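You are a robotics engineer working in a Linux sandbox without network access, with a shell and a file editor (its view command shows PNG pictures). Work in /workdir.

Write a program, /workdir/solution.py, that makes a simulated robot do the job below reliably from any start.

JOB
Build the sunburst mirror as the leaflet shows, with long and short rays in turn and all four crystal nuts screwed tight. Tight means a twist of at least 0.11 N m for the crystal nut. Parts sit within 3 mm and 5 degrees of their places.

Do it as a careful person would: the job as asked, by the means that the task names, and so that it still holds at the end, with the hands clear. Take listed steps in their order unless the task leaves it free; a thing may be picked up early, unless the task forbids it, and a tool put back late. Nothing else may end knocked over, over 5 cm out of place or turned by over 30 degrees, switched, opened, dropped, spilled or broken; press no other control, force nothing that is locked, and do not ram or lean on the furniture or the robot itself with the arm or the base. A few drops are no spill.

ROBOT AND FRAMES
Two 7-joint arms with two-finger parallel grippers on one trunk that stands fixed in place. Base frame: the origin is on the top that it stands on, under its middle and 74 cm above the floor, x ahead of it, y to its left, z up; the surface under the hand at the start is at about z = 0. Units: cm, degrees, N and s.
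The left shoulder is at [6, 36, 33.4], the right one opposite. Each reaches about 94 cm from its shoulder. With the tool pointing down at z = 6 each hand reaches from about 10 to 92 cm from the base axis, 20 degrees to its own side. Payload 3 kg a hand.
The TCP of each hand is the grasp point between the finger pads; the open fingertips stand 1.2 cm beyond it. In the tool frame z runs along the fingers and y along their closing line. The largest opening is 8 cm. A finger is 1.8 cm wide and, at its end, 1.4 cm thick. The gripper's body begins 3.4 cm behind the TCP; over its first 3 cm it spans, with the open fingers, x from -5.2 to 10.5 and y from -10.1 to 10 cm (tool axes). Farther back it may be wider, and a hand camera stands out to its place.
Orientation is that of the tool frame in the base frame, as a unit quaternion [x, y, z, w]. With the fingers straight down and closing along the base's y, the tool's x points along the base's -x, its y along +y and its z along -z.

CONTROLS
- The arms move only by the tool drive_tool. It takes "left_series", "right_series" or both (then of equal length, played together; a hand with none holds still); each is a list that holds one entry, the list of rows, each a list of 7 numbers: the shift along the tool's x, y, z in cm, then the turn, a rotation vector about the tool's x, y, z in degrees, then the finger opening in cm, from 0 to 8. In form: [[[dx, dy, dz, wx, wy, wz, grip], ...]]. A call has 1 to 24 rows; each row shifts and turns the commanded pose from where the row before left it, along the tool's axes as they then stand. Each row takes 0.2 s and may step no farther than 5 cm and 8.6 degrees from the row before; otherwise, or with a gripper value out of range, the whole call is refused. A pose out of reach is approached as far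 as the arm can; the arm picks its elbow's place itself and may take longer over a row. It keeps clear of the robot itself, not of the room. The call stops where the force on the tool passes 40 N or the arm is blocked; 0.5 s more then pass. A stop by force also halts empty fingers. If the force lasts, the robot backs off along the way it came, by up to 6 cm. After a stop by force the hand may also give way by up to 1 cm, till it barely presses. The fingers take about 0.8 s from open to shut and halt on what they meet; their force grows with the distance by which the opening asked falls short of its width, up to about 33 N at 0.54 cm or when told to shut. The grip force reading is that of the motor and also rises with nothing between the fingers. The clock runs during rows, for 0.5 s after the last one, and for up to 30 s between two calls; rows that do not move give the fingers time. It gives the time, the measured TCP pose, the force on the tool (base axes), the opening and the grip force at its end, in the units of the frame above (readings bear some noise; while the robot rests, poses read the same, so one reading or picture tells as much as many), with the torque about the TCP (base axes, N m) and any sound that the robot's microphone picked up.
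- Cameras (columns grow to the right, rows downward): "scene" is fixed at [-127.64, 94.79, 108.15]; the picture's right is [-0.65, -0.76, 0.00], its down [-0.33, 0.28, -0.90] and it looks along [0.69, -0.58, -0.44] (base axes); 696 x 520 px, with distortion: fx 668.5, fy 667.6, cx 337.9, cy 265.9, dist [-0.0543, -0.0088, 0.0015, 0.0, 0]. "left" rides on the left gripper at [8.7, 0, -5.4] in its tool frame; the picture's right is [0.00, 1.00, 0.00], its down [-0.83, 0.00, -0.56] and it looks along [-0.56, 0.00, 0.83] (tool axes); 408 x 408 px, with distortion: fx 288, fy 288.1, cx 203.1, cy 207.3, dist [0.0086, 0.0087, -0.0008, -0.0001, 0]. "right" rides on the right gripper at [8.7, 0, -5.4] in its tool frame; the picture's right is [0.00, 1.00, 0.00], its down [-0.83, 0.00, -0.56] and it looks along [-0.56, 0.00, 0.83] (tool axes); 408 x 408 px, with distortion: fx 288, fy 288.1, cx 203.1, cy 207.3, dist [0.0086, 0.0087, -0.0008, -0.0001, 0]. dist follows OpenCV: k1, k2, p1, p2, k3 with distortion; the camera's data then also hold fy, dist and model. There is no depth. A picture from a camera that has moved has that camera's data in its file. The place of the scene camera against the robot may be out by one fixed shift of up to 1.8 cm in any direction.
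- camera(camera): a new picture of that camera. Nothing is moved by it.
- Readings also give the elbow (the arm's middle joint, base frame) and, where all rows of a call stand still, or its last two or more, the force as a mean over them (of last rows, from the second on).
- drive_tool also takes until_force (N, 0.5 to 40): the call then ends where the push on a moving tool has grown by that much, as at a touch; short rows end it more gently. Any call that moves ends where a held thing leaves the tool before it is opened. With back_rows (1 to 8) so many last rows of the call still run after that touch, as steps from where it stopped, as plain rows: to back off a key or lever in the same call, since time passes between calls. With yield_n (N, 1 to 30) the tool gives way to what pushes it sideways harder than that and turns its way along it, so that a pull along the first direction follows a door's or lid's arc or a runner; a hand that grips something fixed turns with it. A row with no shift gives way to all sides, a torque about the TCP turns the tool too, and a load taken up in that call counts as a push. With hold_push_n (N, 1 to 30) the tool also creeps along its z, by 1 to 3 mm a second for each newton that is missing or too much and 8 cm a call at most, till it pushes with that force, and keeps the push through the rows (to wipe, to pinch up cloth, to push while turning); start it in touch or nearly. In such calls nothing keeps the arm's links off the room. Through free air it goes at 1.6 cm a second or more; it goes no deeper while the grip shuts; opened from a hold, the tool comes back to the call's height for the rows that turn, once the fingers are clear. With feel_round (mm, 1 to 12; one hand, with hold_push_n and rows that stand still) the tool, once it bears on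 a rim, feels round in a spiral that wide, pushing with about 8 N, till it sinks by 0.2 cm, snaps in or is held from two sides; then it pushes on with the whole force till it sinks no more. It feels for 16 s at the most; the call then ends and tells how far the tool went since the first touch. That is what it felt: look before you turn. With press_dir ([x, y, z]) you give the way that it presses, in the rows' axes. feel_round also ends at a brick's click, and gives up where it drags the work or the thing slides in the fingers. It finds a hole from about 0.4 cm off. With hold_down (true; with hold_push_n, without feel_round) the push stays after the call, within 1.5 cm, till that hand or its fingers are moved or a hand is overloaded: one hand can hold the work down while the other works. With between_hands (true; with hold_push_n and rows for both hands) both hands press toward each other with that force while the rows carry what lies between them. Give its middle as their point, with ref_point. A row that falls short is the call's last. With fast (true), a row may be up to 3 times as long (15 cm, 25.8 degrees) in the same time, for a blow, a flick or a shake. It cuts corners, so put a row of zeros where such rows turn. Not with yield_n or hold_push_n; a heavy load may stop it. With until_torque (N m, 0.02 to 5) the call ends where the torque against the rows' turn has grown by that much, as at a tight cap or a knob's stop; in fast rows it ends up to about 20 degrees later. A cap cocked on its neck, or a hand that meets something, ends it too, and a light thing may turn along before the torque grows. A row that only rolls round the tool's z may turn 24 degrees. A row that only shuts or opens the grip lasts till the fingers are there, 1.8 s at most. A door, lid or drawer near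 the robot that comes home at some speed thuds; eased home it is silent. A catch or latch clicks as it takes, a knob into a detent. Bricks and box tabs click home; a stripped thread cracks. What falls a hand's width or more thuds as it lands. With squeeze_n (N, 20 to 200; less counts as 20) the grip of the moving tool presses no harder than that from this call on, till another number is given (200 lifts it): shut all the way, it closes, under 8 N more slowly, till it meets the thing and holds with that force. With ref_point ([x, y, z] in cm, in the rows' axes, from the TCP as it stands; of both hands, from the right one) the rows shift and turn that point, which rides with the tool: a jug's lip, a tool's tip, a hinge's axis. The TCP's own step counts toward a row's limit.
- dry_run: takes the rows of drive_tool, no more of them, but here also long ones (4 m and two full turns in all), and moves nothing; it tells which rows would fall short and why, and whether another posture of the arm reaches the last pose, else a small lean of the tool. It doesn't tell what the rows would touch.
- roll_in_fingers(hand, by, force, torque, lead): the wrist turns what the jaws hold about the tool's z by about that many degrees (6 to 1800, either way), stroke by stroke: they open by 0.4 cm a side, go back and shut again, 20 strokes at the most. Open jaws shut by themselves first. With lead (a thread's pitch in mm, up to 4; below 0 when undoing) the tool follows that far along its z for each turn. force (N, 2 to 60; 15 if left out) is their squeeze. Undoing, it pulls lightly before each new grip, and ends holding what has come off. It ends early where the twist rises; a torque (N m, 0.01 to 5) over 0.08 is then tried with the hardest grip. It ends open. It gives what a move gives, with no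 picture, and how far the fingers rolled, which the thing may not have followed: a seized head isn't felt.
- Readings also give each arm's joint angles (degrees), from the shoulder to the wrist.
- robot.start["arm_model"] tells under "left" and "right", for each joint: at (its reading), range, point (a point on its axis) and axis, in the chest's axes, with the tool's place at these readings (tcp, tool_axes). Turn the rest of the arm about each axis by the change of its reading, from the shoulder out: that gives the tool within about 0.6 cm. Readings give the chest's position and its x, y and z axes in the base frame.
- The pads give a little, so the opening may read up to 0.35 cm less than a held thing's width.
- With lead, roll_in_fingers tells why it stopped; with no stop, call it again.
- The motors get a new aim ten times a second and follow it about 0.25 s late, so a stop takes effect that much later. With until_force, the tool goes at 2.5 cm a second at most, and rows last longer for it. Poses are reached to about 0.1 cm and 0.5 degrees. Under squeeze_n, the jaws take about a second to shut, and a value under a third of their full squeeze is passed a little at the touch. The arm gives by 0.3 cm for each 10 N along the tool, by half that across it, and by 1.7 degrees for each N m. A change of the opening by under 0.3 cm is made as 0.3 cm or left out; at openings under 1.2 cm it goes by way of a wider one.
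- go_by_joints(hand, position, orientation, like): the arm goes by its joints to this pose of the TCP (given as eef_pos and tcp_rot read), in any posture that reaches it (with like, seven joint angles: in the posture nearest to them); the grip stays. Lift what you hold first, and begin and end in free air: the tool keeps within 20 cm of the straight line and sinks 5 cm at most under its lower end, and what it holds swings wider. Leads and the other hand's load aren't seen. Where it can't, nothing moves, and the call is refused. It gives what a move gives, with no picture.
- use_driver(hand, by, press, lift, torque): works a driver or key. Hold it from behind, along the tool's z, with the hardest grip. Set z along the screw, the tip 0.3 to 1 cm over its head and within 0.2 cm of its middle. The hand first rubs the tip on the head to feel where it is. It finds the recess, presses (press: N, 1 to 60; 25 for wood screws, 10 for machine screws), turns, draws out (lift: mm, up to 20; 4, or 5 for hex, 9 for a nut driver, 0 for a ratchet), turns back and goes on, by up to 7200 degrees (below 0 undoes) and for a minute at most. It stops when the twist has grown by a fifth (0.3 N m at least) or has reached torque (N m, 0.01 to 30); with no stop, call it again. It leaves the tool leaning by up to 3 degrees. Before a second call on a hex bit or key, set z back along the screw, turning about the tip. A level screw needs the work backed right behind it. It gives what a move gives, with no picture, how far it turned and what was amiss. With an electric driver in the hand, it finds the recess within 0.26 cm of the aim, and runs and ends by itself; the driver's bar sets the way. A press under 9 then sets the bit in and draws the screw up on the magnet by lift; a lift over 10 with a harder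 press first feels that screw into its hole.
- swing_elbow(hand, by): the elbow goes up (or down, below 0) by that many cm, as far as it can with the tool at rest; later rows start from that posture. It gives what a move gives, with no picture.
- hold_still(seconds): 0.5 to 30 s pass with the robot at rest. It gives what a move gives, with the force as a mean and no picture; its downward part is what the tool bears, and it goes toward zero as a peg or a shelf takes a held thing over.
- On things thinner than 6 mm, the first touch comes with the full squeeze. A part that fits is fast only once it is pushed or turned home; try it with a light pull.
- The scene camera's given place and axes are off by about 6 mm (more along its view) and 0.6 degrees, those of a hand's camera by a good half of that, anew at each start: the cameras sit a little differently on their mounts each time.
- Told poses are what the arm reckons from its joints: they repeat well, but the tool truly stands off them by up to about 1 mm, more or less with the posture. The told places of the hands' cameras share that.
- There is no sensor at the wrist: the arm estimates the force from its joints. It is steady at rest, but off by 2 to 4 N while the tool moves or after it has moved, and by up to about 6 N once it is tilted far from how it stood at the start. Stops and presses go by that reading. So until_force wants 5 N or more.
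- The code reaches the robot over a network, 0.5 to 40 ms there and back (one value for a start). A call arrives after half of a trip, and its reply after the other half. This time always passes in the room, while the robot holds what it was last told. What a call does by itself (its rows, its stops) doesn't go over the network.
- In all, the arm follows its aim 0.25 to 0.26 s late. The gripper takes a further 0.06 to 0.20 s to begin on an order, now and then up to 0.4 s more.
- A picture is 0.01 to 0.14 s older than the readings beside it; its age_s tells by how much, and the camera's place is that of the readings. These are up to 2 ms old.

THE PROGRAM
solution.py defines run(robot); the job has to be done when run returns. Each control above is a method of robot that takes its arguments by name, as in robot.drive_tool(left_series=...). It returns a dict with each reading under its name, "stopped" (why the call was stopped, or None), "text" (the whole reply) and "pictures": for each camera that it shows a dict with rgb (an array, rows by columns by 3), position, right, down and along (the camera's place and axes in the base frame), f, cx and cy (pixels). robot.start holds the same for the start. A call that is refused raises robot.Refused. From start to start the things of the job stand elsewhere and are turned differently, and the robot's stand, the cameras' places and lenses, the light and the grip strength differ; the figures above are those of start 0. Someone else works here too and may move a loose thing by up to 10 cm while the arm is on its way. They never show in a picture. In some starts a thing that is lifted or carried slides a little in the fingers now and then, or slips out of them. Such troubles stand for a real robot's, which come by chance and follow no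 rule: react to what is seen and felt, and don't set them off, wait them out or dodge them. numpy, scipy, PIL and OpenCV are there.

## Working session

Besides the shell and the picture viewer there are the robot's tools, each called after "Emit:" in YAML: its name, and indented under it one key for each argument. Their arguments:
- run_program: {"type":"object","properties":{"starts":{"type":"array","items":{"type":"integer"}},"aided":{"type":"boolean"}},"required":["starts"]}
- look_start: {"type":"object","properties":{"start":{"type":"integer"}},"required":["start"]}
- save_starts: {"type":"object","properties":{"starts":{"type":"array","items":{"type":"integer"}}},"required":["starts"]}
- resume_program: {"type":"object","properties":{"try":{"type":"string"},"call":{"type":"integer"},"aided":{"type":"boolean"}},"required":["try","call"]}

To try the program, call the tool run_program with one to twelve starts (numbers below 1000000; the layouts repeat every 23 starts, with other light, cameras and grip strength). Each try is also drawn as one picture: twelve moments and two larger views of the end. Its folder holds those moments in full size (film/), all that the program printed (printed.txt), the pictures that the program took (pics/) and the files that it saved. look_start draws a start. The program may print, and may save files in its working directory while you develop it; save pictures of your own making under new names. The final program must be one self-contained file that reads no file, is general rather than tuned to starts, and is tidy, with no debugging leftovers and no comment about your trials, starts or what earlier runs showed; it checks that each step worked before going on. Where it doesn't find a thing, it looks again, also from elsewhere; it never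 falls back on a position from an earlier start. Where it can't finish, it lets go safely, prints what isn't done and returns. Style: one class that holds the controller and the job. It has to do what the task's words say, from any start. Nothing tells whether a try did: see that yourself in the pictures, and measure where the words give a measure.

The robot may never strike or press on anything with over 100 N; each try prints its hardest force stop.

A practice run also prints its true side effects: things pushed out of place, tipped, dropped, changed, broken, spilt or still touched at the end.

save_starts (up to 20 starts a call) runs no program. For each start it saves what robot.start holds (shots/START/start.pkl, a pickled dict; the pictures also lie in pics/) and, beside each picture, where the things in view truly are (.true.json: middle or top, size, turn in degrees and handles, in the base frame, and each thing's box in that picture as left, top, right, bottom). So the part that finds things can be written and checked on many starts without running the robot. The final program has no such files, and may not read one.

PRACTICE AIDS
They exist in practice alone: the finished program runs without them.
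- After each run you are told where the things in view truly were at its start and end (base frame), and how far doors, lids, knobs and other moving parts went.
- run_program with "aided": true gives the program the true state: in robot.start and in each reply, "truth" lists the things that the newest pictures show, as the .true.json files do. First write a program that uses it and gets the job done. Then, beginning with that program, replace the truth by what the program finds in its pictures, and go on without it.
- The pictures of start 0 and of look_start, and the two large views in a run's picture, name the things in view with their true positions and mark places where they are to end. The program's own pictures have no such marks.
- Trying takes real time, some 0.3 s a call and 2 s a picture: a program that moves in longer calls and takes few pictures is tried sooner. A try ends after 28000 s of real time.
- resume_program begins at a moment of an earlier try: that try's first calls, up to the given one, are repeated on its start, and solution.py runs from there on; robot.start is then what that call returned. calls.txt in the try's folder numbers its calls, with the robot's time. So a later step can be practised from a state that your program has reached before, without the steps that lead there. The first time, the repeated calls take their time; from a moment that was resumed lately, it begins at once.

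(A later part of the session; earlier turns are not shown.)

Emit:
run_program:
  starts: [12,13,14,15,17,18,19,20,21,22]
  aided: true

```text
start 12: the program ran to its end; ended at 37 s after 34 calls; force stops 0; side effects: none; picture: runs/008_start12/film.png
truly, at the start (base frame, cm): backing disc middle [30.9, -42.7, 1.7], turned -77.0 degrees; long gold ray middle [15.1, -22.8, 0.6], turned 72.0 degrees; short silver ray middle [22.2, -19.1, 0.6], turned 93.0 degrees; long gold ray middle [27.7, -21.2, 0.6], turned 98.0 degrees; short silver ray middle [32.0, -16.2, 0.6], turned 96.0 degrees; long gold ray middle [35.6, -17.5, 0.6], turned 90.0 degrees; short silver ray middle [41.4, -21.6, 0.6], turned 77.0 degrees; long gold ray middle [10.0, -62.7, 0.6], turned -62.0 degrees; short silver ray middle [21.3, -63.3, 0.6], turned -88.0 degrees; long gold ray middle [17.2, -69.7, 0.6], turned -85.0 degrees; short silver ray middle [30.1, -68.3, 0.6], turned -95.0 degrees; long gold ray middle [36.0, -62.8, 0.6], turned -90.0 degrees; short silver ray middle [40.7, -69.8, 0.6], turned -96.0 degrees; gold-rimmed mirror middle [43.7, -83.2, 0.8], turned -91.0 degrees; copper bezel middle [24.9, 2.3, 0.8], turned -109.0 degrees; crystal nut middle [8.3, -80.2, 1.6], turned -61.0 degrees
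truly, at the end (base frame, cm): backing disc middle [30.9, -42.7, 1.7], turned -77.0 degrees; long gold ray middle [15.1, -22.8, 0.6], turned 72.0 degrees; short silver ray middle [22.2, -19.1, 0.6], turned 93.0 degrees; long gold ray middle [27.7, -21.2, 0.6], turned 98.0 degrees; short silver ray middle [32.0, -16.2, 0.6], turned 96.0 degrees; long gold ray middle [35.6, -17.5, 0.6], turned 90.0 degrees; short silver ray middle [41.4, -21.6, 0.6], turned 77.0 degrees; long gold ray middle [36.0, -62.8, 0.6], turned -90.0 degrees; short silver ray middle [40.7, -69.8, 0.6], turned -96.0 degrees; copper bezel middle [24.9, 2.3, 0.8], turned -109.0 degrees; crystal nut middle [8.3, -80.2, 1.6], turned -61.0 degrees; crystal nut middle [23.2, -90.6, 1.6], turned -120.0 degrees; sunburst leaflet middle [58.5, -42.4, 13.3], turned -92.0 degrees; cake stand leaflet middle [57.4, 36.5, 13.3], turned -90.0 degrees; copper stem middle [37.5, 25.5, 6.3], turned -90.0 degrees; small copper plate middle [35.3, 40.0, 0.8], turned -90.0 degrees

start 13: the program ran to its end; ended at 41 s after 34 calls; force stops 0; side effects: none; picture: runs/008_start13/film.png
truly, at the start (base frame, cm): backing disc middle [30.9, -32.1, 1.7], turned -102.0 degrees; long gold ray middle [18.1, -6.8, 0.6], turned 71.0 degrees; short silver ray middle [11.5, -20.3, 0.6], turned 57.0 degrees; long gold ray middle [26.8, -7.2, 0.6], turned 94.0 degrees; short silver ray middle [32.2, -14.1, 0.6], turned 69.0 degrees; long gold ray middle [47.4, -11.8, 0.6], turned 98.0 degrees; short silver ray middle [38.1, -11.5, 0.6], turned 76.0 degrees; long gold ray middle [9.9, -56.2, 0.6], turned -69.0 degrees; short silver ray middle [22.7, -57.5, 0.6], turned -90.0 degrees; long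 gold ray middle [17.2, -54.3, 0.6], turned -108.0 degrees; short silver ray middle [32.5, -54.1, 0.6], turned -94.0 degrees; long gold ray middle [36.7, -57.6, 0.6], turned -92.0 degrees; short silver ray middle [41.9, -51.0, 0.6], turned -97.0 degrees; gold-rimmed mirror middle [35.3, -72.6, 0.8], turned -74.0 degrees; copper bezel middle [37.9, 11.9, 0.8], turned -125.0 degrees; crystal nut middle [27.1, -60.7, 1.6], turned -79.0 degrees
truly, at the end (base frame, cm): backing disc middle [30.9, -32.1, 1.7], turned -102.0 degrees; long gold ray middle [18.1, -6.8, 0.6], turned 71.0 degrees; short silver ray middle [11.5, -20.3, 0.6], turned 57.0 degrees; long gold ray middle [26.8, -7.2, 0.6], turned 94.0 degrees; short silver ray middle [32.2, -14.1, 0.6], turned 69.0 degrees; long gold ray middle [47.4, -11.8, 0.6], turned 98.0 degrees; short silver ray middle [38.1, -11.5, 0.6], turned 76.0 degrees; short silver ray middle [32.5, -54.1, 0.6], turned -94.0 degrees; long gold ray middle [36.7, -57.6, 0.6], turned -92.0 degrees; short silver ray middle [41.9, -51.0, 0.6], turned -97.0 degrees; gold-rimmed mirror middle [35.3, -72.6, 0.8], turned -74.0 degrees; copper bezel middle [37.9, 11.9, 0.8], turned -125.0 degrees; sunburst leaflet middle [58.3, -42.2, 13.3], turned -95.0 degrees; copper stem middle [37.5, 35.5, 6.3], turned -90.0 degrees; cake stand leaflet middle [57.4, 46.5, 13.3], turned -90.0 degrees; crystal finial middle [30.0, 30.5, 1.9], turned -90.0 degrees

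start 14: the program ran to its end; ended at 40 s after 35 calls; force stops 0; side effects: none; picture: runs/008_start14/film.png
truly, at the start (base frame, cm): backing disc middle [28.0, -36.4, 1.7], turned -123.0 degrees; long gold ray middle [8.9, -10.6, 0.6], turned 88.0 degrees; short silver ray middle [25.3, -6.2, 0.6], turned 79.0 degrees; long gold ray middle [15.5, -8.6, 0.6], turned 120.0 degrees; short silver ray middle [33.6, -7.1, 0.6], turned 81.0 degrees; long gold ray middle [49.3, -13.2, 0.6], turned 116.0 degrees; short silver ray middle [38.6, -11.5, 0.6], turned 89.0 degrees; long gold ray middle [15.1, -61.2, 0.6], turned -71.0 degrees; short silver ray middle [21.8, -58.4, 0.6], turned -76.0 degrees; long gold ray middle [27.7, -58.0, 0.6], turned -89.0 degrees; short silver ray middle [32.7, -57.4, 0.6], turned -88.0 degrees; long gold ray middle [36.8, -60.7, 0.6], turned -95.0 degrees; short silver ray middle [42.8, -61.5, 0.6], turned -103.0 degrees; gold-rimmed mirror middle [37.7, -77.8, 0.8], turned -120.0 degrees; copper bezel middle [28.3, 13.7, 0.8], turned -60.0 degrees; crystal nut middle [13.2, -71.9, 1.6], turned -106.0 degrees
truly, at the end (base frame, cm): backing disc middle [28.0, -36.4, 1.7], turned -123.0 degrees; long gold ray middle [8.9, -10.6, 0.6], turned 88.0 degrees; short silver ray middle [25.3, -6.2, 0.6], turned 79.0 degrees; long gold ray middle [15.5, -8.6, 0.6], turned 120.0 degrees; short silver ray middle [33.6, -7.1, 0.6], turned 81.0 degrees; long gold ray middle [49.3, -13.2, 0.6], turned 116.0 degrees; short silver ray middle [38.6, -11.5, 0.6], turned 89.0 degrees; short silver ray middle [32.7, -57.4, 0.6], turned -88.0 degrees; long gold ray middle [36.8, -60.7, 0.6], turned -95.0 degrees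; short silver ray middle [42.8, -61.5, 0.6], turned -103.0 degrees; gold-rimmed mirror middle [37.7, -77.8, 0.8], turned -120.0 degrees; copper bezel middle [28.3, 13.7, 0.8], turned -60.0 degrees; sunburst leaflet middle [58.3, -42.7, 13.3], turned -97.0 degrees; copper stem middle [37.5, 35.5, 6.3], turned -90.0 degrees; cake stand leaflet middle [57.4, 46.5, 13.3], turned -90.0 degrees; crystal finial middle [30.0, 30.5, 1.9], turned -90.0 degrees

start 15: the program ran to its end; ended at 41 s after 35 calls; force stops 0; side effects: none; picture: runs/008_start15/film.png
truly, at the start (base frame, cm): backing disc middle [25.6, -33.6, 1.7], turned -109.0 degrees; long gold ray middle [9.2, -10.8, 0.6], turned 84.0 degrees; short silver ray middle [26.8, -9.4, 0.6], turned 67.0 degrees; long gold ray middle [19.7, -7.3, 0.6], turned 90.0 degrees; long gold ray middle [6.6, -52.1, 0.6], turned -69.0 degrees; short silver ray middle [16.5, -59.8, 0.6], turned -83.0 degrees; long gold ray middle [28.0, -56.4, 0.6], turned -101.0 degrees; short silver ray middle [33.7, -53.3, 0.6], turned -92.0 degrees; long gold ray middle [37.4, -58.8, 0.6], turned -87.0 degrees; short silver ray middle [41.5, -44.8, 0.6], turned -93.0 degrees; gold-rimmed mirror middle [40.9, -74.6, 0.8], turned -95.0 degrees; copper bezel middle [25.0, 11.8, 0.8], turned -80.0 degrees; crystal nut middle [6.1, -67.1, 1.6], turned -56.0 degrees; crystal nut middle [23.8, -66.0, 1.6], turned -81.0 degrees; crystal nut middle [24.9, -70.5, 1.6], turned -108.0 degrees; crystal nut middle [31.3, -73.2, 1.6], turned -104.0 degrees
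truly, at the end (base frame, cm): backing disc middle [25.6, -33.6, 1.7], turned -109.0 degrees; long gold ray middle [9.2, -10.8, 0.6], turned 84.0 degrees; short silver ray middle [26.8, -9.4, 0.6], turned 67.0 degrees; long gold ray middle [19.7, -7.3, 0.6], turned 90.0 degrees; long gold ray middle [36.2, -8.4, 0.6], turned 90.0 degrees; short silver ray middle [40.1, -4.3, 0.6], turned 95.0 degrees; long gold ray middle [6.6, -52.1, 0.6], turned -69.0 degrees; short silver ray middle [16.5, -59.8, 0.6], turned -83.0 degrees; long gold ray middle [28.0, -56.4, 0.6], turned -101.0 degrees; short silver ray middle [33.7, -53.3, 0.6], turned -92.0 degrees; long gold ray middle [37.4, -58.8, 0.6], turned -87.0 degrees; short silver ray middle [41.5, -44.8, 0.6], turned -93.0 degrees; gold-rimmed mirror middle [40.9, -74.6, 0.8], turned -95.0 degrees; copper bezel middle [25.0, 11.8, 0.8], turned -80.0 degrees; crystal nut middle [6.1, -67.1, 1.6], turned -56.0 degrees; crystal nut middle [23.8, -66.0, 1.6], turned -81.0 degrees

start 17: the program ran to its end; ended at 38 s after 34 calls; force stops 0; side effects: none; picture: runs/008_start17/film.png
truly, at the start (base frame, cm): backing disc middle [27.8, 19.0, 1.7], turned -86.0 degrees; long gold ray middle [17.7, 38.7, 0.6], turned 98.0 degrees; short silver ray middle [22.4, 42.0, 0.6], turned 85.0 degrees; long gold ray middle [27.5, 43.5, 0.6], turned 89.0 degrees; short silver ray middle [31.4, 43.7, 0.6], turned 85.0 degrees; long gold ray middle [37.2, 45.6, 0.6], turned 88.0 degrees; short silver ray middle [42.8, 38.2, 0.6], turned 86.0 degrees; long gold ray middle [12.3, 3.5, 0.6], turned -100.0 degrees; short silver ray middle [19.8, -1.8, 0.6], turned -98.0 degrees; long gold ray middle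 [27.1, -3.8, 0.6], turned -83.0 degrees; short silver ray middle [32.8, -7.6, 0.6], turned -91.0 degrees; long gold ray middle [37.8, -5.8, 0.6], turned -89.0 degrees; short silver ray middle [42.7, -5.3, 0.6], turned -97.0 degrees; gold-rimmed mirror middle [38.0, -25.9, 0.8], turned -85.0 degrees; copper bezel middle [27.1, 63.1, 0.8], turned -119.0 degrees; crystal nut middle [15.4, -20.0, 1.6], turned -92.0 degrees
truly, at the end (base frame, cm): backing disc middle [27.8, 19.0, 1.7], turned -86.0 degrees; long gold ray middle [17.7, 38.7, 0.6], turned 98.0 degrees; short silver ray middle [22.4, 42.0, 0.6], turned 85.0 degrees; long gold ray middle [27.5, 43.5, 0.6], turned 89.0 degrees; short silver ray middle [31.4, 43.7, 0.6], turned 85.0 degrees; long gold ray middle [37.2, 45.6, 0.6], turned 88.0 degrees; long gold ray middle [12.3, 3.5, 0.6], turned -100.0 degrees; short silver ray middle [19.8, -1.8, 0.6], turned -98.0 degrees; long gold ray middle [27.1, -3.8, 0.6], turned -83.0 degrees; short silver ray middle [32.8, -7.6, 0.6], turned -91.0 degrees; long gold ray middle [37.8, -5.8, 0.6], turned -89.0 degrees; short silver ray middle [42.7, -5.3, 0.6], turned -97.0 degrees; gold-rimmed mirror middle [38.0, -25.9, 0.8], turned -85.0 degrees; crystal nut middle [15.4, -20.0, 1.6], turned -92.0 degrees; crystal nut middle [10.6, -20.1, 1.6], turned -67.0 degrees; crystal nut middle [14.4, -9.9, 1.6], turned -112.0 degrees

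start 18: the program ran to its end; ended at 38 s after 34 calls; force stops 0; side effects: none; picture: runs/008_start18/film.png
truly, at the start (base frame, cm): backing disc middle [30.7, -34.2, 1.7], turned -63.0 degrees; long gold ray middle [16.1, -10.0, 0.6], turned 70.0 degrees; short silver ray middle [10.5, -16.5, 0.6], turned 93.0 degrees; long gold ray middle [27.7, -7.4, 0.6], turned 85.0 degrees; short silver ray middle [33.4, -12.4, 0.6], turned 89.0 degrees; long gold ray middle [37.2, -9.2, 0.6], turned 87.0 degrees; short silver ray middle [42.0, -10.6, 0.6], turned 77.0 degrees; long gold ray middle [14.8, -60.8, 0.6], turned -124.0 degrees; short silver ray middle [22.2, -56.7, 0.6], turned -89.0 degrees; long gold ray middle [28.7, -62.0, 0.6], turned -90.0 degrees; short silver ray middle [32.2, -56.9, 0.6], turned -90.0 degrees; long gold ray middle [36.5, -56.1, 0.6], turned -102.0 degrees; short silver ray middle [44.8, -57.6, 0.6], turned -62.0 degrees; gold-rimmed mirror middle [42.1, -75.2, 0.8], turned -88.0 degrees; copper bezel middle [40.9, 8.9, 0.8], turned -75.0 degrees; crystal nut middle [21.7, -64.4, 1.6], turned -111.0 degrees
truly, at the end (base frame, cm): backing disc middle [30.7, -34.2, 1.7], turned -63.0 degrees; long gold ray middle [16.1, -10.0, 0.6], turned 70.0 degrees; short silver ray middle [10.5, -16.5, 0.6], turned 93.0 degrees; long gold ray middle [27.7, -7.4, 0.6], turned 85.0 degrees; short silver ray middle [33.4, -12.4, 0.6], turned 89.0 degrees; long gold ray middle [37.2, -9.2, 0.6], turned 87.0 degrees; short silver ray middle [42.0, -10.6, 0.6], turned 77.0 degrees; short silver ray middle [22.2, -56.7, 0.6], turned -89.0 degrees; long gold ray middle [28.7, -62.0, 0.6], turned -90.0 degrees;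 short silver ray middle [32.2, -56.9, 0.6], turned -90.0 degrees; long gold ray middle [36.5, -56.1, 0.6], turned -102.0 degrees; short silver ray middle [44.8, -57.6, 0.6], turned -62.0 degrees; gold-rimmed mirror middle [42.1, -75.2, 0.8], turned -88.0 degrees; copper bezel middle [40.9, 8.9, 0.8], turned -75.0 degrees; crystal nut middle [37.0, -65.2, 1.6], turned -98.0 degrees; sunburst leaflet middle [59.0, -28.1, 13.3], turned -83.0 degrees

start 19: the program ran to its end; ended at 40 s after 34 calls; force stops 0; side effects: none; picture: runs/008_start19/film.png
truly, at the start (base frame, cm): backing disc middle [29.0, -29.0, 1.7], turned -100.0 degrees; long gold ray middle [10.0, -15.1, 0.6], turned 62.0 degrees; short silver ray middle [22.1, -10.1, 0.6], turned 116.0 degrees; long gold ray middle [28.6, -6.8, 0.6], turned 86.0 degrees; short silver ray middle [32.2, -9.1, 0.6], turned 90.0 degrees; long gold ray middle [36.9, -7.3, 0.6], turned 83.0 degrees; short silver ray middle [42.2, -6.2, 0.6], turned 110.0 degrees; long gold ray middle [12.7, -52.2, 0.6], turned -96.0 degrees; short silver ray middle [23.6, -58.6, 0.6], turned -95.0 degrees; long gold ray middle [19.1, -51.4, 0.6], turned -85.0 degrees; short silver ray middle [31.3, -62.0, 0.6], turned -102.0 degrees; long gold ray middle [27.1, -53.6, 0.6], turned -91.0 degrees; short silver ray middle [37.7, -50.3, 0.6], turned -59.0 degrees; gold-rimmed mirror middle [41.6, -73.7, 0.8], turned -84.0 degrees; copper bezel middle [33.3, 12.0, 0.8], turned -123.0 degrees; crystal nut middle [12.1, -64.6, 1.6], turned -72.0 degrees
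truly, at the end (base frame, cm): backing disc middle [29.0, -29.0, 1.7], turned -100.0 degrees; long gold ray middle [10.0, -15.1, 0.6], turned 62.0 degrees; short silver ray middle [22.1, -10.1, 0.6], turned 116.0 degrees; long gold ray middle [28.6, -6.8, 0.6], turned 86.0 degrees; short silver ray middle [32.2, -9.1, 0.6], turned 90.0 degrees; long gold ray middle [36.9, -7.3, 0.6], turned 83.0 degrees; short silver ray middle [42.2, -6.2, 0.6], turned 110.0 degrees; short silver ray middle [31.3, -62.0, 0.6], turned -102.0 degrees; long gold ray middle [27.1, -53.6, 0.6], turned -91.0 degrees; short silver ray middle [37.7, -50.3, 0.6], turned -59.0 degrees; gold-rimmed mirror middle [41.6, -73.7, 0.8], turned -84.0 degrees; copper bezel middle [33.3, 12.0, 0.8], turned -123.0 degrees; sunburst leaflet middle [58.7, -33.4, 13.3], turned -82.0 degrees; copper stem middle [37.5, 35.5, 6.3], turned -90.0 degrees; cake stand leaflet middle [57.4, 46.5, 13.3], turned -90.0 degrees; crystal finial middle [30.0, 30.5, 1.9], turned -90.0 degrees

start 20: the program ran to its end; ended at 38 s after 33 calls; force stops 0; side effects: none; picture: runs/008_start20/film.png
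truly, at the start (base frame, cm): backing disc middle [29.3, 24.9, 1.7], turned -75.0 degrees; long gold ray middle [16.1, 48.9, 0.6], turned 56.0 degrees; short silver ray middle [22.7, 54.2, 0.6], turned 84.0 degrees; long gold ray middle [26.8, 45.3, 0.6], turned 93.0 degrees; short silver ray middle [31.1, 54.6, 0.6], turned 98.0 degrees; long gold ray middle [36.7, 53.6, 0.6], turned 78.0 degrees; short silver ray middle [44.9, 43.9, 0.6], turned 68.0 degrees; long gold ray middle [10.1, 1.0, 0.6], turned -106.0 degrees; short silver ray middle [22.8, 4.7, 0.6], turned -85.0 degrees; long gold ray middle [28.2, -0.6, 0.6], turned -97.0 degrees; short silver ray middle [32.8, 3.0, 0.6], turned -91.0 degrees; long gold ray middle [37.4, -0.5, 0.6], turned -91.0 degrees; short silver ray middle [41.8, 6.3, 0.6], turned -79.0 degrees; gold-rimmed mirror middle [48.2, -12.6, 0.8], turned -121.0 degrees; copper bezel middle [17.6, 70.1, 0.8], turned -108.0 degrees; crystal nut middle [18.1, -12.3, 1.6], turned -61.0 degrees
truly, at the end (base frame, cm): backing disc middle [29.3, 24.9, 1.7], turned -75.0 degrees; long gold ray middle [16.1, 48.9, 0.6], turned 56.0 degrees; short silver ray middle [22.7, 54.2, 0.6], turned 84.0 degrees; long gold ray middle [26.8, 45.3, 0.6], turned 93.0 degrees; short silver ray middle [31.1, 54.6, 0.6], turned 98.0 degrees; long gold ray middle [36.7, 53.6, 0.6], turned 78.0 degrees; short silver ray middle [44.9, 43.9, 0.6], turned 68.0 degrees; long gold ray middle [10.1, 1.0, 0.6], turned -106.0 degrees; long gold ray middle [28.2, -0.6, 0.6], turned -97.0 degrees; short silver ray middle [32.8, 3.0, 0.6], turned -91.0 degrees; long gold ray middle [37.4, -0.5, 0.6], turned -91.0 degrees; gold-rimmed mirror middle [48.2, -12.6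, 0.8], turned -121.0 degrees; copper bezel middle [17.6, 70.1, 0.8], turned -108.0 degrees; crystal nut middle [18.1, -12.3, 1.6], turned -61.0 degrees; crystal nut middle [26.5, -20.7, 1.6], turned -66.0 degrees; crystal nut middle [22.3, -7.7, 1.6], turned -107.0 degrees

start 21: the program ran to its end; ended at 38 s after 34 calls; force stops 0; side effects: none; picture: runs/008_start21/film.png
truly, at the start (base frame, cm): backing disc middle [26.4, 18.1, 1.7], turned -80.0 degrees; long gold ray middle [15.7, 49.9, 0.6], turned 107.0 degrees; short silver ray middle [18.2, 36.3, 0.6], turned 123.0 degrees; long gold ray middle [27.5, 41.8, 0.6], turned 90.0 degrees; short silver ray middle [31.7, 42.4, 0.6], turned 98.0 degrees; long gold ray middle [36.1, 43.6, 0.6], turned 97.0 degrees; short silver ray middle [40.9, 48.5, 0.6], turned 96.0 degrees; long gold ray middle [10.9, -1.0, 0.6], turned -100.0 degrees; short silver ray middle [23.7, -2.4, 0.6], turned -94.0 degrees; long gold ray middle [17.4, -3.3, 0.6], turned -70.0 degrees; short silver ray middle [32.3, -6.1, 0.6], turned -76.0 degrees; long gold ray middle [27.7, -5.5, 0.6], turned -90.0 degrees; short silver ray middle [46.0, 0.1, 0.6], turned -66.0 degrees; gold-rimmed mirror middle [40.7, -17.9, 0.8], turned -93.0 degrees; copper bezel middle [32.2, 66.6, 0.8], turned -104.0 degrees; crystal nut middle [10.9, -16.2, 1.6], turned -60.0 degrees
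truly, at the end (base frame, cm): backing disc middle [26.4, 18.1, 1.7], turned -80.0 degrees; long gold ray middle [15.7, 49.9, 0.6], turned 107.0 degrees; short silver ray middle [18.2, 36.3, 0.6], turned 123.0 degrees; long gold ray middle [27.5, 41.8, 0.6], turned 90.0 degrees; short silver ray middle [31.7, 42.4, 0.6], turned 98.0 degrees; long gold ray middle [36.1, 43.6, 0.6], turned 97.0 degrees; short silver ray middle [40.9, 48.5, 0.6], turned 96.0 degrees; long gold ray middle [10.9, -1.0, 0.6], turned -100.0 degrees; short silver ray middle [23.7, -2.4, 0.6], turned -94.0 degrees; long gold ray middle [17.4, -3.3, 0.6], turned -70.0 degrees; short silver ray middle [32.3, -6.1, 0.6], turned -76.0 degrees; long gold ray middle [27.7, -5.5, 0.6], turned -90.0 degrees; short silver ray middle [46.0, 0.1, 0.6], turned -66.0 degrees; gold-rimmed mirror middle [40.7, -17.9, 0.8], turned -93.0 degrees; copper bezel middle [32.2, 66.6, 0.8], turned -104.0 degrees; crystal nut middle [10.9, -16.2, 1.6], turned -60.0 degrees

start 22: the program ran to its end; ended at 40 s after 35 calls; force stops 0; side effects: none; picture: runs/008_start22/film.png
truly, at the start (base frame, cm): backing disc middle [30.2, -30.4, 1.7], turned -64.0 degrees; long gold ray middle [7.9, -15.0, 0.6], turned 82.0 degrees; short silver ray middle [15.8, -8.1, 0.6], turned 91.0 degrees; long gold ray middle [27.2, -8.6, 0.6], turned 88.0 degrees; short silver ray middle [31.3, -8.3, 0.6], turned 91.0 degrees; long gold ray middle [36.3, -7.4, 0.6], turned 89.0 degrees; short silver ray middle [39.8, -9.1, 0.6], turned 86.0 degrees; long gold ray middle [15.7, -60.2, 0.6], turned -93.0 degrees; short silver ray middle [22.7, -52.1, 0.6], turned -92.0 degrees; long gold ray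 middle [27.3, -58.8, 0.6], turned -99.0 degrees; short silver ray middle [32.1, -56.2, 0.6], turned -87.0 degrees; long gold ray middle [36.4, -58.9, 0.6], turned -82.0 degrees; short silver ray middle [41.8, -56.3, 0.6], turned -92.0 degrees; gold-rimmed mirror middle [46.0, -73.2, 0.8], turned -105.0 degrees; copper bezel middle [20.5, 9.4, 0.8], turned -69.0 degrees; crystal nut middle [20.1, -65.5, 1.6], turned -114.0 degrees
truly, at the end (base frame, cm): backing disc middle [30.2, -30.4, 1.7], turned -64.0 degrees; long gold ray middle [7.9, -15.0, 0.6], turned 82.0 degrees; short silver ray middle [15.8, -8.1, 0.6], turned 91.0 degrees; long gold ray middle [27.2, -8.6, 0.6], turned 88.0 degrees; short silver ray middle [31.3, -8.3, 0.6], turned 91.0 degrees; long gold ray middle [36.3, -7.4, 0.6], turned 89.0 degrees; short silver ray middle [39.8, -9.1, 0.6], turned 86.0 degrees; short silver ray middle [32.1, -56.2, 0.6], turned -87.0 degrees; long gold ray middle [36.4, -58.9, 0.6], turned -82.0 degrees; short silver ray middle [41.8, -56.3, 0.6], turned -92.0 degrees; gold-rimmed mirror middle [46.0, -73.2, 0.8], turned -105.0 degrees; copper bezel middle [20.5, 9.4, 0.8], turned -69.0 degrees; crystal nut middle [10.2, -78.4, 1.6], turned -103.0 degrees; sunburst leaflet middle [59.7, -36.9, 13.3], turned -96.0 degrees; copper stem middle [37.5, 35.5, 6.3], turned -90.0 degrees; cake stand leaflet middle [57.4, 46.5, 13.3], turned -90.0 degrees
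```

```bash
cd /workdir; ls runs
```

```text
003_start0
004_start0
005_start0
006_start15
006_start16
006_start4
007_start0
007_start1
007_start10
007_start11
007_start2
007_start3
007_start5
007_start6
007_start7
007_start8
007_start9
008_start12
008_start13
008_start14
008_start15
008_start17
008_start18
008_start19
008_start20
008_start21
008_start22
```

```bash
cd /workdir && ls && cat dev/xlib.py && cat dev/vis0.py && cat mont.py
```

```text
dev
lay.py
mont.py
pics
runs
shots
solution.py
start0
v
import numpy as np, pickle, time
from scipy.spatial.transform import Rotation as Rot
DOWN=np.diag([-1.,1,-1])
def Rz(a): return Rot.from_euler('z',a,degrees=True).as_matrix()
def Ry(a): return Rot.from_euler('y',a,degrees=True).as_matrix()
def Rx(a): return Rot.from_euler('x',a,degrees=True).as_matrix()
def down(yaw,pitch=0): return Rz(yaw)@Ry(pitch)@DOWN
class X:
    def __init__(s,robot):
        s.r=robot; s.last=robot.start; s.grip={h:8. for h in('left','right')}; s.log=[]
    def pose(s,h): return np.array(s.last[h+'_eef_pos']),Rot.from_quat(s.last[h+'_tcp_rot']).as_matrix()
    def rows(s,h,p,R,step=4.5,turn=8,grip=None):
        p0,R0=s.pose(h); rv=Rot.from_matrix(R0.T@R).as_rotvec(degrees=True)
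        n=int(max(1,np.ceil(np.linalg.norm(p-p0)/step),np.ceil(np.linalg.norm(rv)/turn)))
        g=s.grip[h] if grip is None else grip
        rows=[];Rc=R0
        for i in range(n):
            rows.append([*map(float,Rc.T@(p-p0)/n),*map(float,rv/n),float(g)]);Rc=Rc@Rot.from_rotvec(rv/n,degrees=True).as_matrix()
        return rows
    def move(s,h,p,R=None,grip=None,step=4.5,turn=8,quiet=False,**k):
        p=np.array(p,float)
        if R is None: R=s.pose(h)[1]
        if grip is not None: s.grip[h]=grip
        rows=s.rows(h,p,R,step,turn)
        for i in range(0,len(rows),24):
            s.last=s.r.drive_tool(**{h+'_series':[rows[i:i+24]]},**k)
            if s.last['stopped']: break
        p1,R1=s.pose(h)
        if not quiet: print(h,'to',p.round(2),'err',(p1-p).round(2),Rot.from_matrix(R.T@R1).as_rotvec(degrees=True).round(1),'F',s.last[h+'_force'],'w',s.last[h+'_width'],s.last[h+'_finger_force'],'q',s.last[h+'_joint angles'],'stop',s.last['stopped'],'t',s.last['time'])
        return s.last
    def joints(s,h,p,R,like=None):
        k={} if like is None else {'like':[float(v) for v in like]}
        try:
            s.last=s.r.go_by_joints(hand=h,position=[float(v) for v in p],orientation=[float(v) for v in Rot.from_matrix(R).as_quat()],**k)

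            return True
        except s.r.Refused as e:
            print('refused',e);return False
    def shot(s,c,tag=''):
        r=s.r.camera(camera=c); s.log.append((tag,c,{k:v for k,v in r.items()}))
        return r['pictures'][c]
    def save(s):
        pickle.dump(s.log,open('log.pkl','wb'))
class Kin:
    def __init__(s,start,h):
        m=start['arm_model'][h];s.at=np.array(m['at']);s.rng=np.array(m['range']);c=np.array(start['chest position'])
        s.pt=np.array(m['point'])+c;s.ax=np.array(m['axis']);s.ax/=np.linalg.norm(s.ax,axis=1)[:,None];s.tcp=np.array(m['tcp'])+c;s.R=np.array(m['tool_axes']).T
    def fk(s,q):
        R=np.eye(3);t=np.zeros(3);P=[];A=[]
        for i in range(7):
            P.append(R@s.pt[i]+t);A.append(R@s.ax[i])
            Q=Rot.from_rotvec(s.ax[i]*(q[i]-s.at[i]),degrees=True).as_matrix()
            t=t+R@(s.pt[i]-Q@s.pt[i]);R=R@Q
        return R@s.tcp+t,R@s.R,np.array(P),np.array(A)
    def ik(s,p,R,q0,lock=2):
        q=np.array(q0,float)
        for it in range(60):
            t,Q,P,A=s.fk(q);e=np.r_[p-t,20*Rot.from_matrix(R@Q.T).as_rotvec()]
            if np.linalg.norm(e)<1e-3:break
            J=np.vstack([np.cross(A,t-P).T,20*A.T]);J[:,lock]=0
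            d=np.degrees(J.T@np.linalg.solve(J@J.T+.5*np.eye(6),e));q+=d*min(1,20/abs(d).max())
        return q,np.linalg.norm(e)
import numpy as np, cv2, pickle
from scipy.spatial.transform import Rotation as Rot
from scipy.optimize import least_squares
from scipy.ndimage import map_coordinates, gaussian_filter
class View:
    def __init__(s,pic):
        s.rgb=pic['rgb'];s.p0=np.array(pic['position'],float)
        R=np.array([pic['right'],pic['down'],pic['along']],float).T
        u,_,vt=np.linalg.svd(R);s.R0=u@vt
        s.f=np.array([pic['f'],pic['fy']]);s.c=np.array([pic['cx'],pic['cy']]);s.d=np.array(pic['dist'])
        s.set(np.zeros(6)); s.img=gaussian_filter(s.rgb.astype(np.float32),(0.7,0.7,0))
    def set(s,e):
        s.p=s.p0+s.R0@e[:3];s.R=s.R0@Rot.from_rotvec(e[3:6],degrees=True).as_matrix()
    def proj(s,P):
        q=(np.asarray(P)-s.p)@s.R;x=q[...,0]/q[...,2];y=q[...,1]/q[...,2];r=x*x+y*y;k1,k2,p1,p2,k3=s.d
        g=1+r*(k1+r*(k2+r*k3))
        return np.stack([x*g+2*p1*x*y+p2*(r+2*x*x),y*g+p1*(r+2*y*y)+2*p2*x*y],-1)*s.f+s.c
    def ortho(s,c,z,half,res,yaw=0):
        n=int(2*half/res);g=(np.arange(n)-(n-1)/2)*res;U,V=np.meshgrid(g,-g)
        a=np.radians(yaw)
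        P=np.stack([c[0]+U*np.cos(a)-V*np.sin(a),c[1]+U*np.sin(a)+V*np.cos(a),np.full_like(U,z)],-1)
        uv=s.proj(P).astype(np.float32)
        return cv2.remap(s.rgb,uv[...,0],uv[...,1],cv2.INTER_CUBIC)
def grid(im,half,res):
    im=im.copy();n=im.shape[0]
    for k in range(-int(half),int(half)+1):
        p=int(round((n-1)/2+k/res))
        if 0<=p<n:
            im[p,::4]=(0,255,0) if k else (255,0,0);im[::4,p]=(0,255,0) if k else (255,0,0)
    return im
import sys
from PIL import Image
def mont(files,out,cols,scale=1.0,crop=None):
    ims=[Image.open(f).convert('RGB') if isinstance(f,str) else Image.fromarray(f) for f in files]
    if crop: ims=[i.crop(crop) for i in ims]
    w=int(max(i.width for i in ims)*scale);h=int(max(i.height for i in ims)*scale)
    rows=(len(ims)+cols-1)//cols
    M=Image.new('RGB',(w*cols,h*rows))
    for k,i in enumerate(ims):
        M.paste(i.resize((int(i.width*scale),int(i.height*scale)),Image.LANCZOS),(k%cols*w,k//cols*h))
    M.save(out)
if __name__=='__main__':
    mont(sys.argv[4:],sys.argv[1],int(sys.argv[2]),float(sys.argv[3]))
```

```bash
cd /workdir && cat dev/geo.py && cat dev/geo2.py && cat dev/e4.py && ls runs | head -50
```

```text
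import sys;sys.path.insert(0,'dev');sys.path.insert(0,'.')
from vis0 import *
from mont import mont
L=pickle.load(open('runs/004_start0/log.pkl','rb'))+pickle.load(open('runs/003_start0/log.pkl','rb'))[9:]
V=[View(r['pictures'][c]) for t,c,r in L]
def circ(r,z,n=72,sg=1,c=(0,0)):
    a=np.arange(n)*2*np.pi/n;N=np.stack([np.cos(a),np.sin(a),0*a],1)
    return N*r+[c[0],c[1],z],N*sg
def seg(a,b,nrm,n):
    t=(np.arange(n)+1)/(n+1);return np.array(a)+t[:,None]*(np.array(b)-a),np.tile(nrm,(n,1)).astype(float)
def rz(a): return Rot.from_euler('z',a,degrees=True).as_matrix()
def fit(model,g0,views,fixed=(),e0=None,ranges=(10,6,3,2,2),out='v/a.png',show=None,crop=None,sc=2):
    g=dict(g0)
    for i in range(6): g.setdefault('e%d'%i,0. if e0 is None else e0[i])
    if e0 is not None: fixed=list(fixed)+['e%d'%i for i in range(6)]
    keys=[k for k in g if k not in fixed]
    def world(g):
        parts=model(g);R=rz(g.get('yaw',0))
        P=np.vstack([p[0] for p in parts])@R.T+[g['x'],g['y'],0];N=np.vstack([p[1] for p in parts])@R.T
        return P,N,np.concatenate([[p[2]]*len(p[0]) for p in parts])
    for rg in ranges:
        P,N,M=world(g);e=np.array([g['e%d'%i] for i in range(6)]);obs=[]
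        for v in views:
            v.set(e);uv=v.proj(P);T=np.cross([0,0,1.],N);t=v.proj(P+T*.01)-uv;t/=np.linalg.norm(t,axis=1)[:,None];n=t[:,::-1]*[1,-1]
            face=((v.p-P)*N).sum(1)
            ok=(uv>8).all(1)&(uv<400).all(1)&~((uv[:,1]>275)&(abs(uv[:,0]-204)>90))&((M==0)|(face*M>0))
            s=np.arange(-rg-1,rg+1.01,.25);S=uv[:,None]+n[:,None]*s[None,:,None]
            I=np.stack([map_coordinates(v.img[...,c],[S[...,1],S[...,0]],order=1) for c in range(3)],-1)
            G=np.linalg.norm(I[:,4:]-I[:,:-4],axis=-1);k=G.argmax(1);ok&=(k>0)&(k<G.shape[1]-1)&(G.max(1)>4)
            k=np.clip(k,1,G.shape[1]-2);i=np.arange(len(k));a,b,c=G[i,k-1],G[i,k],G[i,k+1]
            d=s[k+2]+.25*.5*(a-c)/(a-2*b+c-1e-9)
            obs.append((ok,(uv+n*d[:,None])[ok],n[ok]))
        def res(x):
            h=dict(g);h.update(zip(keys,x));P,N,M=world(h);e=np.array([h['e%d'%i] for i in range(6)]);r=[]
            for v,(ok,q,n) in zip(views,obs):
                v.set(e);r.append(((v.proj(P[ok])-q)*n).sum(1))
            return np.concatenate(r)
        o=least_squares(res,[g[k] for k in keys],loss='cauchy',f_scale=max(.4,rg/6));g.update(zip(keys,o.x))
    sd=np.sqrt(np.diag(np.linalg.pinv(o.jac.T@o.jac)))*.4
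    print('med',np.median(abs(o.fun)).round(3),len(o.fun),' '.join('%s=%.3f(%.3f)'%(k,g[k],s) for k,s in zip(keys,sd)))
    P,N,M=world(g);ims=[]
    for j,(v,(ok,q,n)) in enumerate(zip(views,obs)):
        v.set(np.array([g['e%d'%i] for i in range(6)]))
        im=cv2.resize(v.rgb,None,fx=sc,fy=sc,interpolation=cv2.INTER_CUBIC)
        for u,k in zip(v.proj(P),ok): cv2.circle(im,tuple(np.round((u+.5)*sc-.5).astype(int).tolist()),1,(0,255,0) if k else (255,0,0),-1)
        if show is None or j in show: ims.append(im[::-1,::-1].copy())
    mont(ims,out,2)
    return g
if __name__=='__main__':
    def disc(g):
        parts=[(*circ(g['rp'],g['zp']),-1),(*circ(g['rh'],g['zh']),0)]
        for k in range(12):
            R=rz(30*k)
            for sg in(1,-1):
                p,n=seg([4.3,sg*g['w'],g['zw']],[6.3,sg*g['w'],g['zw']],[0,-sg,0],5);parts.append((p@R.T,n@R.T,-1))
            R=rz(30*k+15);p,n=seg([g['ro'],-.8,g['zw']],[g['ro'],.8,g['zw']],[1,0,0],4);parts.append((p@R.T,n@R.T,-1))
        return parts
    g=fit(disc,dict(x=28.7,y=-44.5,yaw=-92,rp=10.2,zp=.6,rh=3.95,zh=1.7,w=.76,zw=1.2,ro=6.4),[V[i] for i in(22,24,25,27,28,29,35,36,37)],ranges=(8,6,5,4,3,2,2,2),show=(1,2,3,5))
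from geo import *
e=np.array([.272,.043,-.44,-.115,-.113,.197])
def ray(g):
    z=g['z'];w=g['w']
    return [(*seg([g['a'],w,z],[g['b'],w,z],[0,1,0],14),-1),(*seg([g['a'],-w,z],[g['b'],-w,z],[0,-1,0],14),-1),(*seg([g['a'],-w,z],[g['a'],w,z],[-1,0,0],5),-1),(*seg([g['b'],-w,z],[g['b'],w,z],[1,0,0],5),0),
      (*circ(g['rh'],z,16,-1),0),(*circ(g['rg'],g['zg'],20,1,(g['xg'],0)),0)]
vs=[V[i] for i in(16,17,19,20,21,31,32)]
g=fit(ray,dict(x=26.95,y=-60.5,yaw=-93,z=1.2,w=.65,a=-1,b=4.2,rh=.33,rg=.72,zg=.9,xg=9.9),vs,e0=e,ranges=(6,4,3,2,2),out='v/r.png',show=(0,2))
g=fit(ray,dict(x=30.17,y=-59.0,yaw=-86,z=1.2,w=.65,a=-1,b=4.2,rh=.33,rg=.72,zg=.9,xg=7),vs,e0=e,ranges=(6,4,3,2,2),out='v/r2.png',show=(0,2))
def mir(g):
    return [(*circ(g['rf'],g['zf']),0),(*circ(g['ro'],g['zo']),0),(*circ(g['ri'],g['zi'],72,-1),0)]
g=fit(mir,dict(x=36.7,y=-85.5,rf=5.3,zf=.25,ro=4.3,zo=1.6,ri=3.95,zi=1.6),[V[i] for i in(6,7,8,9,10)],e0=e,ranges=(3,2,2),out='v/m.png',show=(1,2))
def bez(g):
    return [(*circ(g['ro'],g['zo']),-1),(*circ(g['rw'],g['zo'],72,-1),0),(*circ(g['ri'],g['zi'],72,-1),-1)]+[(*circ(g['rh'],g['zi'],12,-1,g['rs']*rz(15+90*k)[:2,0]),0) for k in range(4)]
g=fit(bez,dict(x=27,y=.4,yaw=-57,ro=7.1,zo=1.6,rw=6.8,ri=4.6,zi=.3,rh=.36,rs=5.8),V[:6]+[V[38]],ranges=(8,6,4,3,2,2),out='v/z.png',show=(1,2))
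from PIL import Image
mont(['v/r.png','v/m.png','v/z.png'],'v/a.png',1,.8)
for v in V: v.set(e)
ims=[]
# side rectification: vertical planes through a thing, facing the camera
def side(v,c,half,res):
    d=np.array([c[0],c[1],0])-v.p;d[2]=0;d/=np.linalg.norm(d);u=np.array([d[1],-d[0],0])
    n=int(2*half/res);g=(np.arange(n)-(n-1)/2)*res;U,W=np.meshgrid(g,-g)
    P=np.array([c[0],c[1],2.])+U[...,None]*u+W[...,None]*[0,0,1.];uv=v.proj(P).astype(np.float32)
    return grid(cv2.remap(v.rgb,uv[...,0],uv[...,1],cv2.INTER_CUBIC),half,res)
D=np.array([28.737,-44.552])
ims=[side(V[14],[28.8,-74.8],2.5,.01),side(V[13],[28.8,-74.8],2.5,.01),grid(V[11].ortho([28.8,-74.8],2.2,2.5,.01,-54),2.5,.01),side(V[24],D+5.75*rz(-92.58+15)[:2,0],2.5,.01),side(V[25],D+5.2*rz(-92.58)[:2,0],2.5,.01),
 grid(V[27].ortho(D+5.2*rz(-92.58+270)[:2,0],1.3,2.5,.01,-92.58),2.5,.01)]
mont(ims,'v/b.png',3)
BASE={'left':np.array([6.,36,0]),'right':np.array([6.,-36,0])}
def run(robot):
    x=X(robot);K={h:Kin(robot.start,h) for h in BASE}
    def gj(h,az,r,z,pitch=0,rel=0):
        p=BASE[h]+Rz(az)@[r,0,z];sg=1 if h=='right' else -1
        q,e=K[h].ik(p,down(az+rel,pitch),[sg*az,10,0,140,0,40,-sg*rel])
        return x.joints(h,p,down(az+rel,pitch),q)
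    for h in BASE:
        p,R=x.pose(h)
        if p[2]<32: x.move(h,[p[0],p[1],32],R,quiet=True)
    for h in BASE:
        gj(h,0,34,45,25);x.shot(h,'first')
    T={}
    def upd():
        for t,c,r in x.log:
            for th in r['truth']: T[(th['name'],tuple(th['centre']))]=th
    upd()
    D=[t for t in T.values() if t['name']=='backing disc'][0]
    h='left' if D['centre'][1]>0 else 'right';sg=1 if h=='right' else -1
    for az in [-80,-48,-16,16,48,78]:
        gj(h,sg*az,36,31,27);x.shot(h,'survey')
    for az in [50,15,-20,-55]:
        gj(h,sg*az,52,33,15);x.shot(h,'far')
    d=np.array(D['centre'])-BASE[h];az=np.degrees(np.arctan2(d[1],d[0]))
    gj(h,az,32,31,20)
    CAM=np.array([8.7,0,-5.4]);AL=np.array([-0.562,0,0.827])
    for rel,pitch,dist in [(0,40,22),(-60,32,20),(60,32,20),(0,28,16)]:
        R=down(az+rel,pitch);p=np.array(D['centre'])-R@(CAM+AL*dist)
        x.move(h,p,R,quiet=True);x.shot(h,"cal")
    upd()
    pickle.dump(dict(log=x.log,truth=list(T.values()),hand=h),open('log.pkl','wb'))
003_start0
004_start0
005_start0
006_start15
006_start16
006_start4
007_start0
007_start1
007_start10
007_start11
007_start2
007_start3
007_start5
007_start6
007_start7
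007_start8
007_start9
008_start12
008_start13
008_start14
008_start15
008_start17
008_start18
008_start19
008_start20
008_start21
008_start22
```

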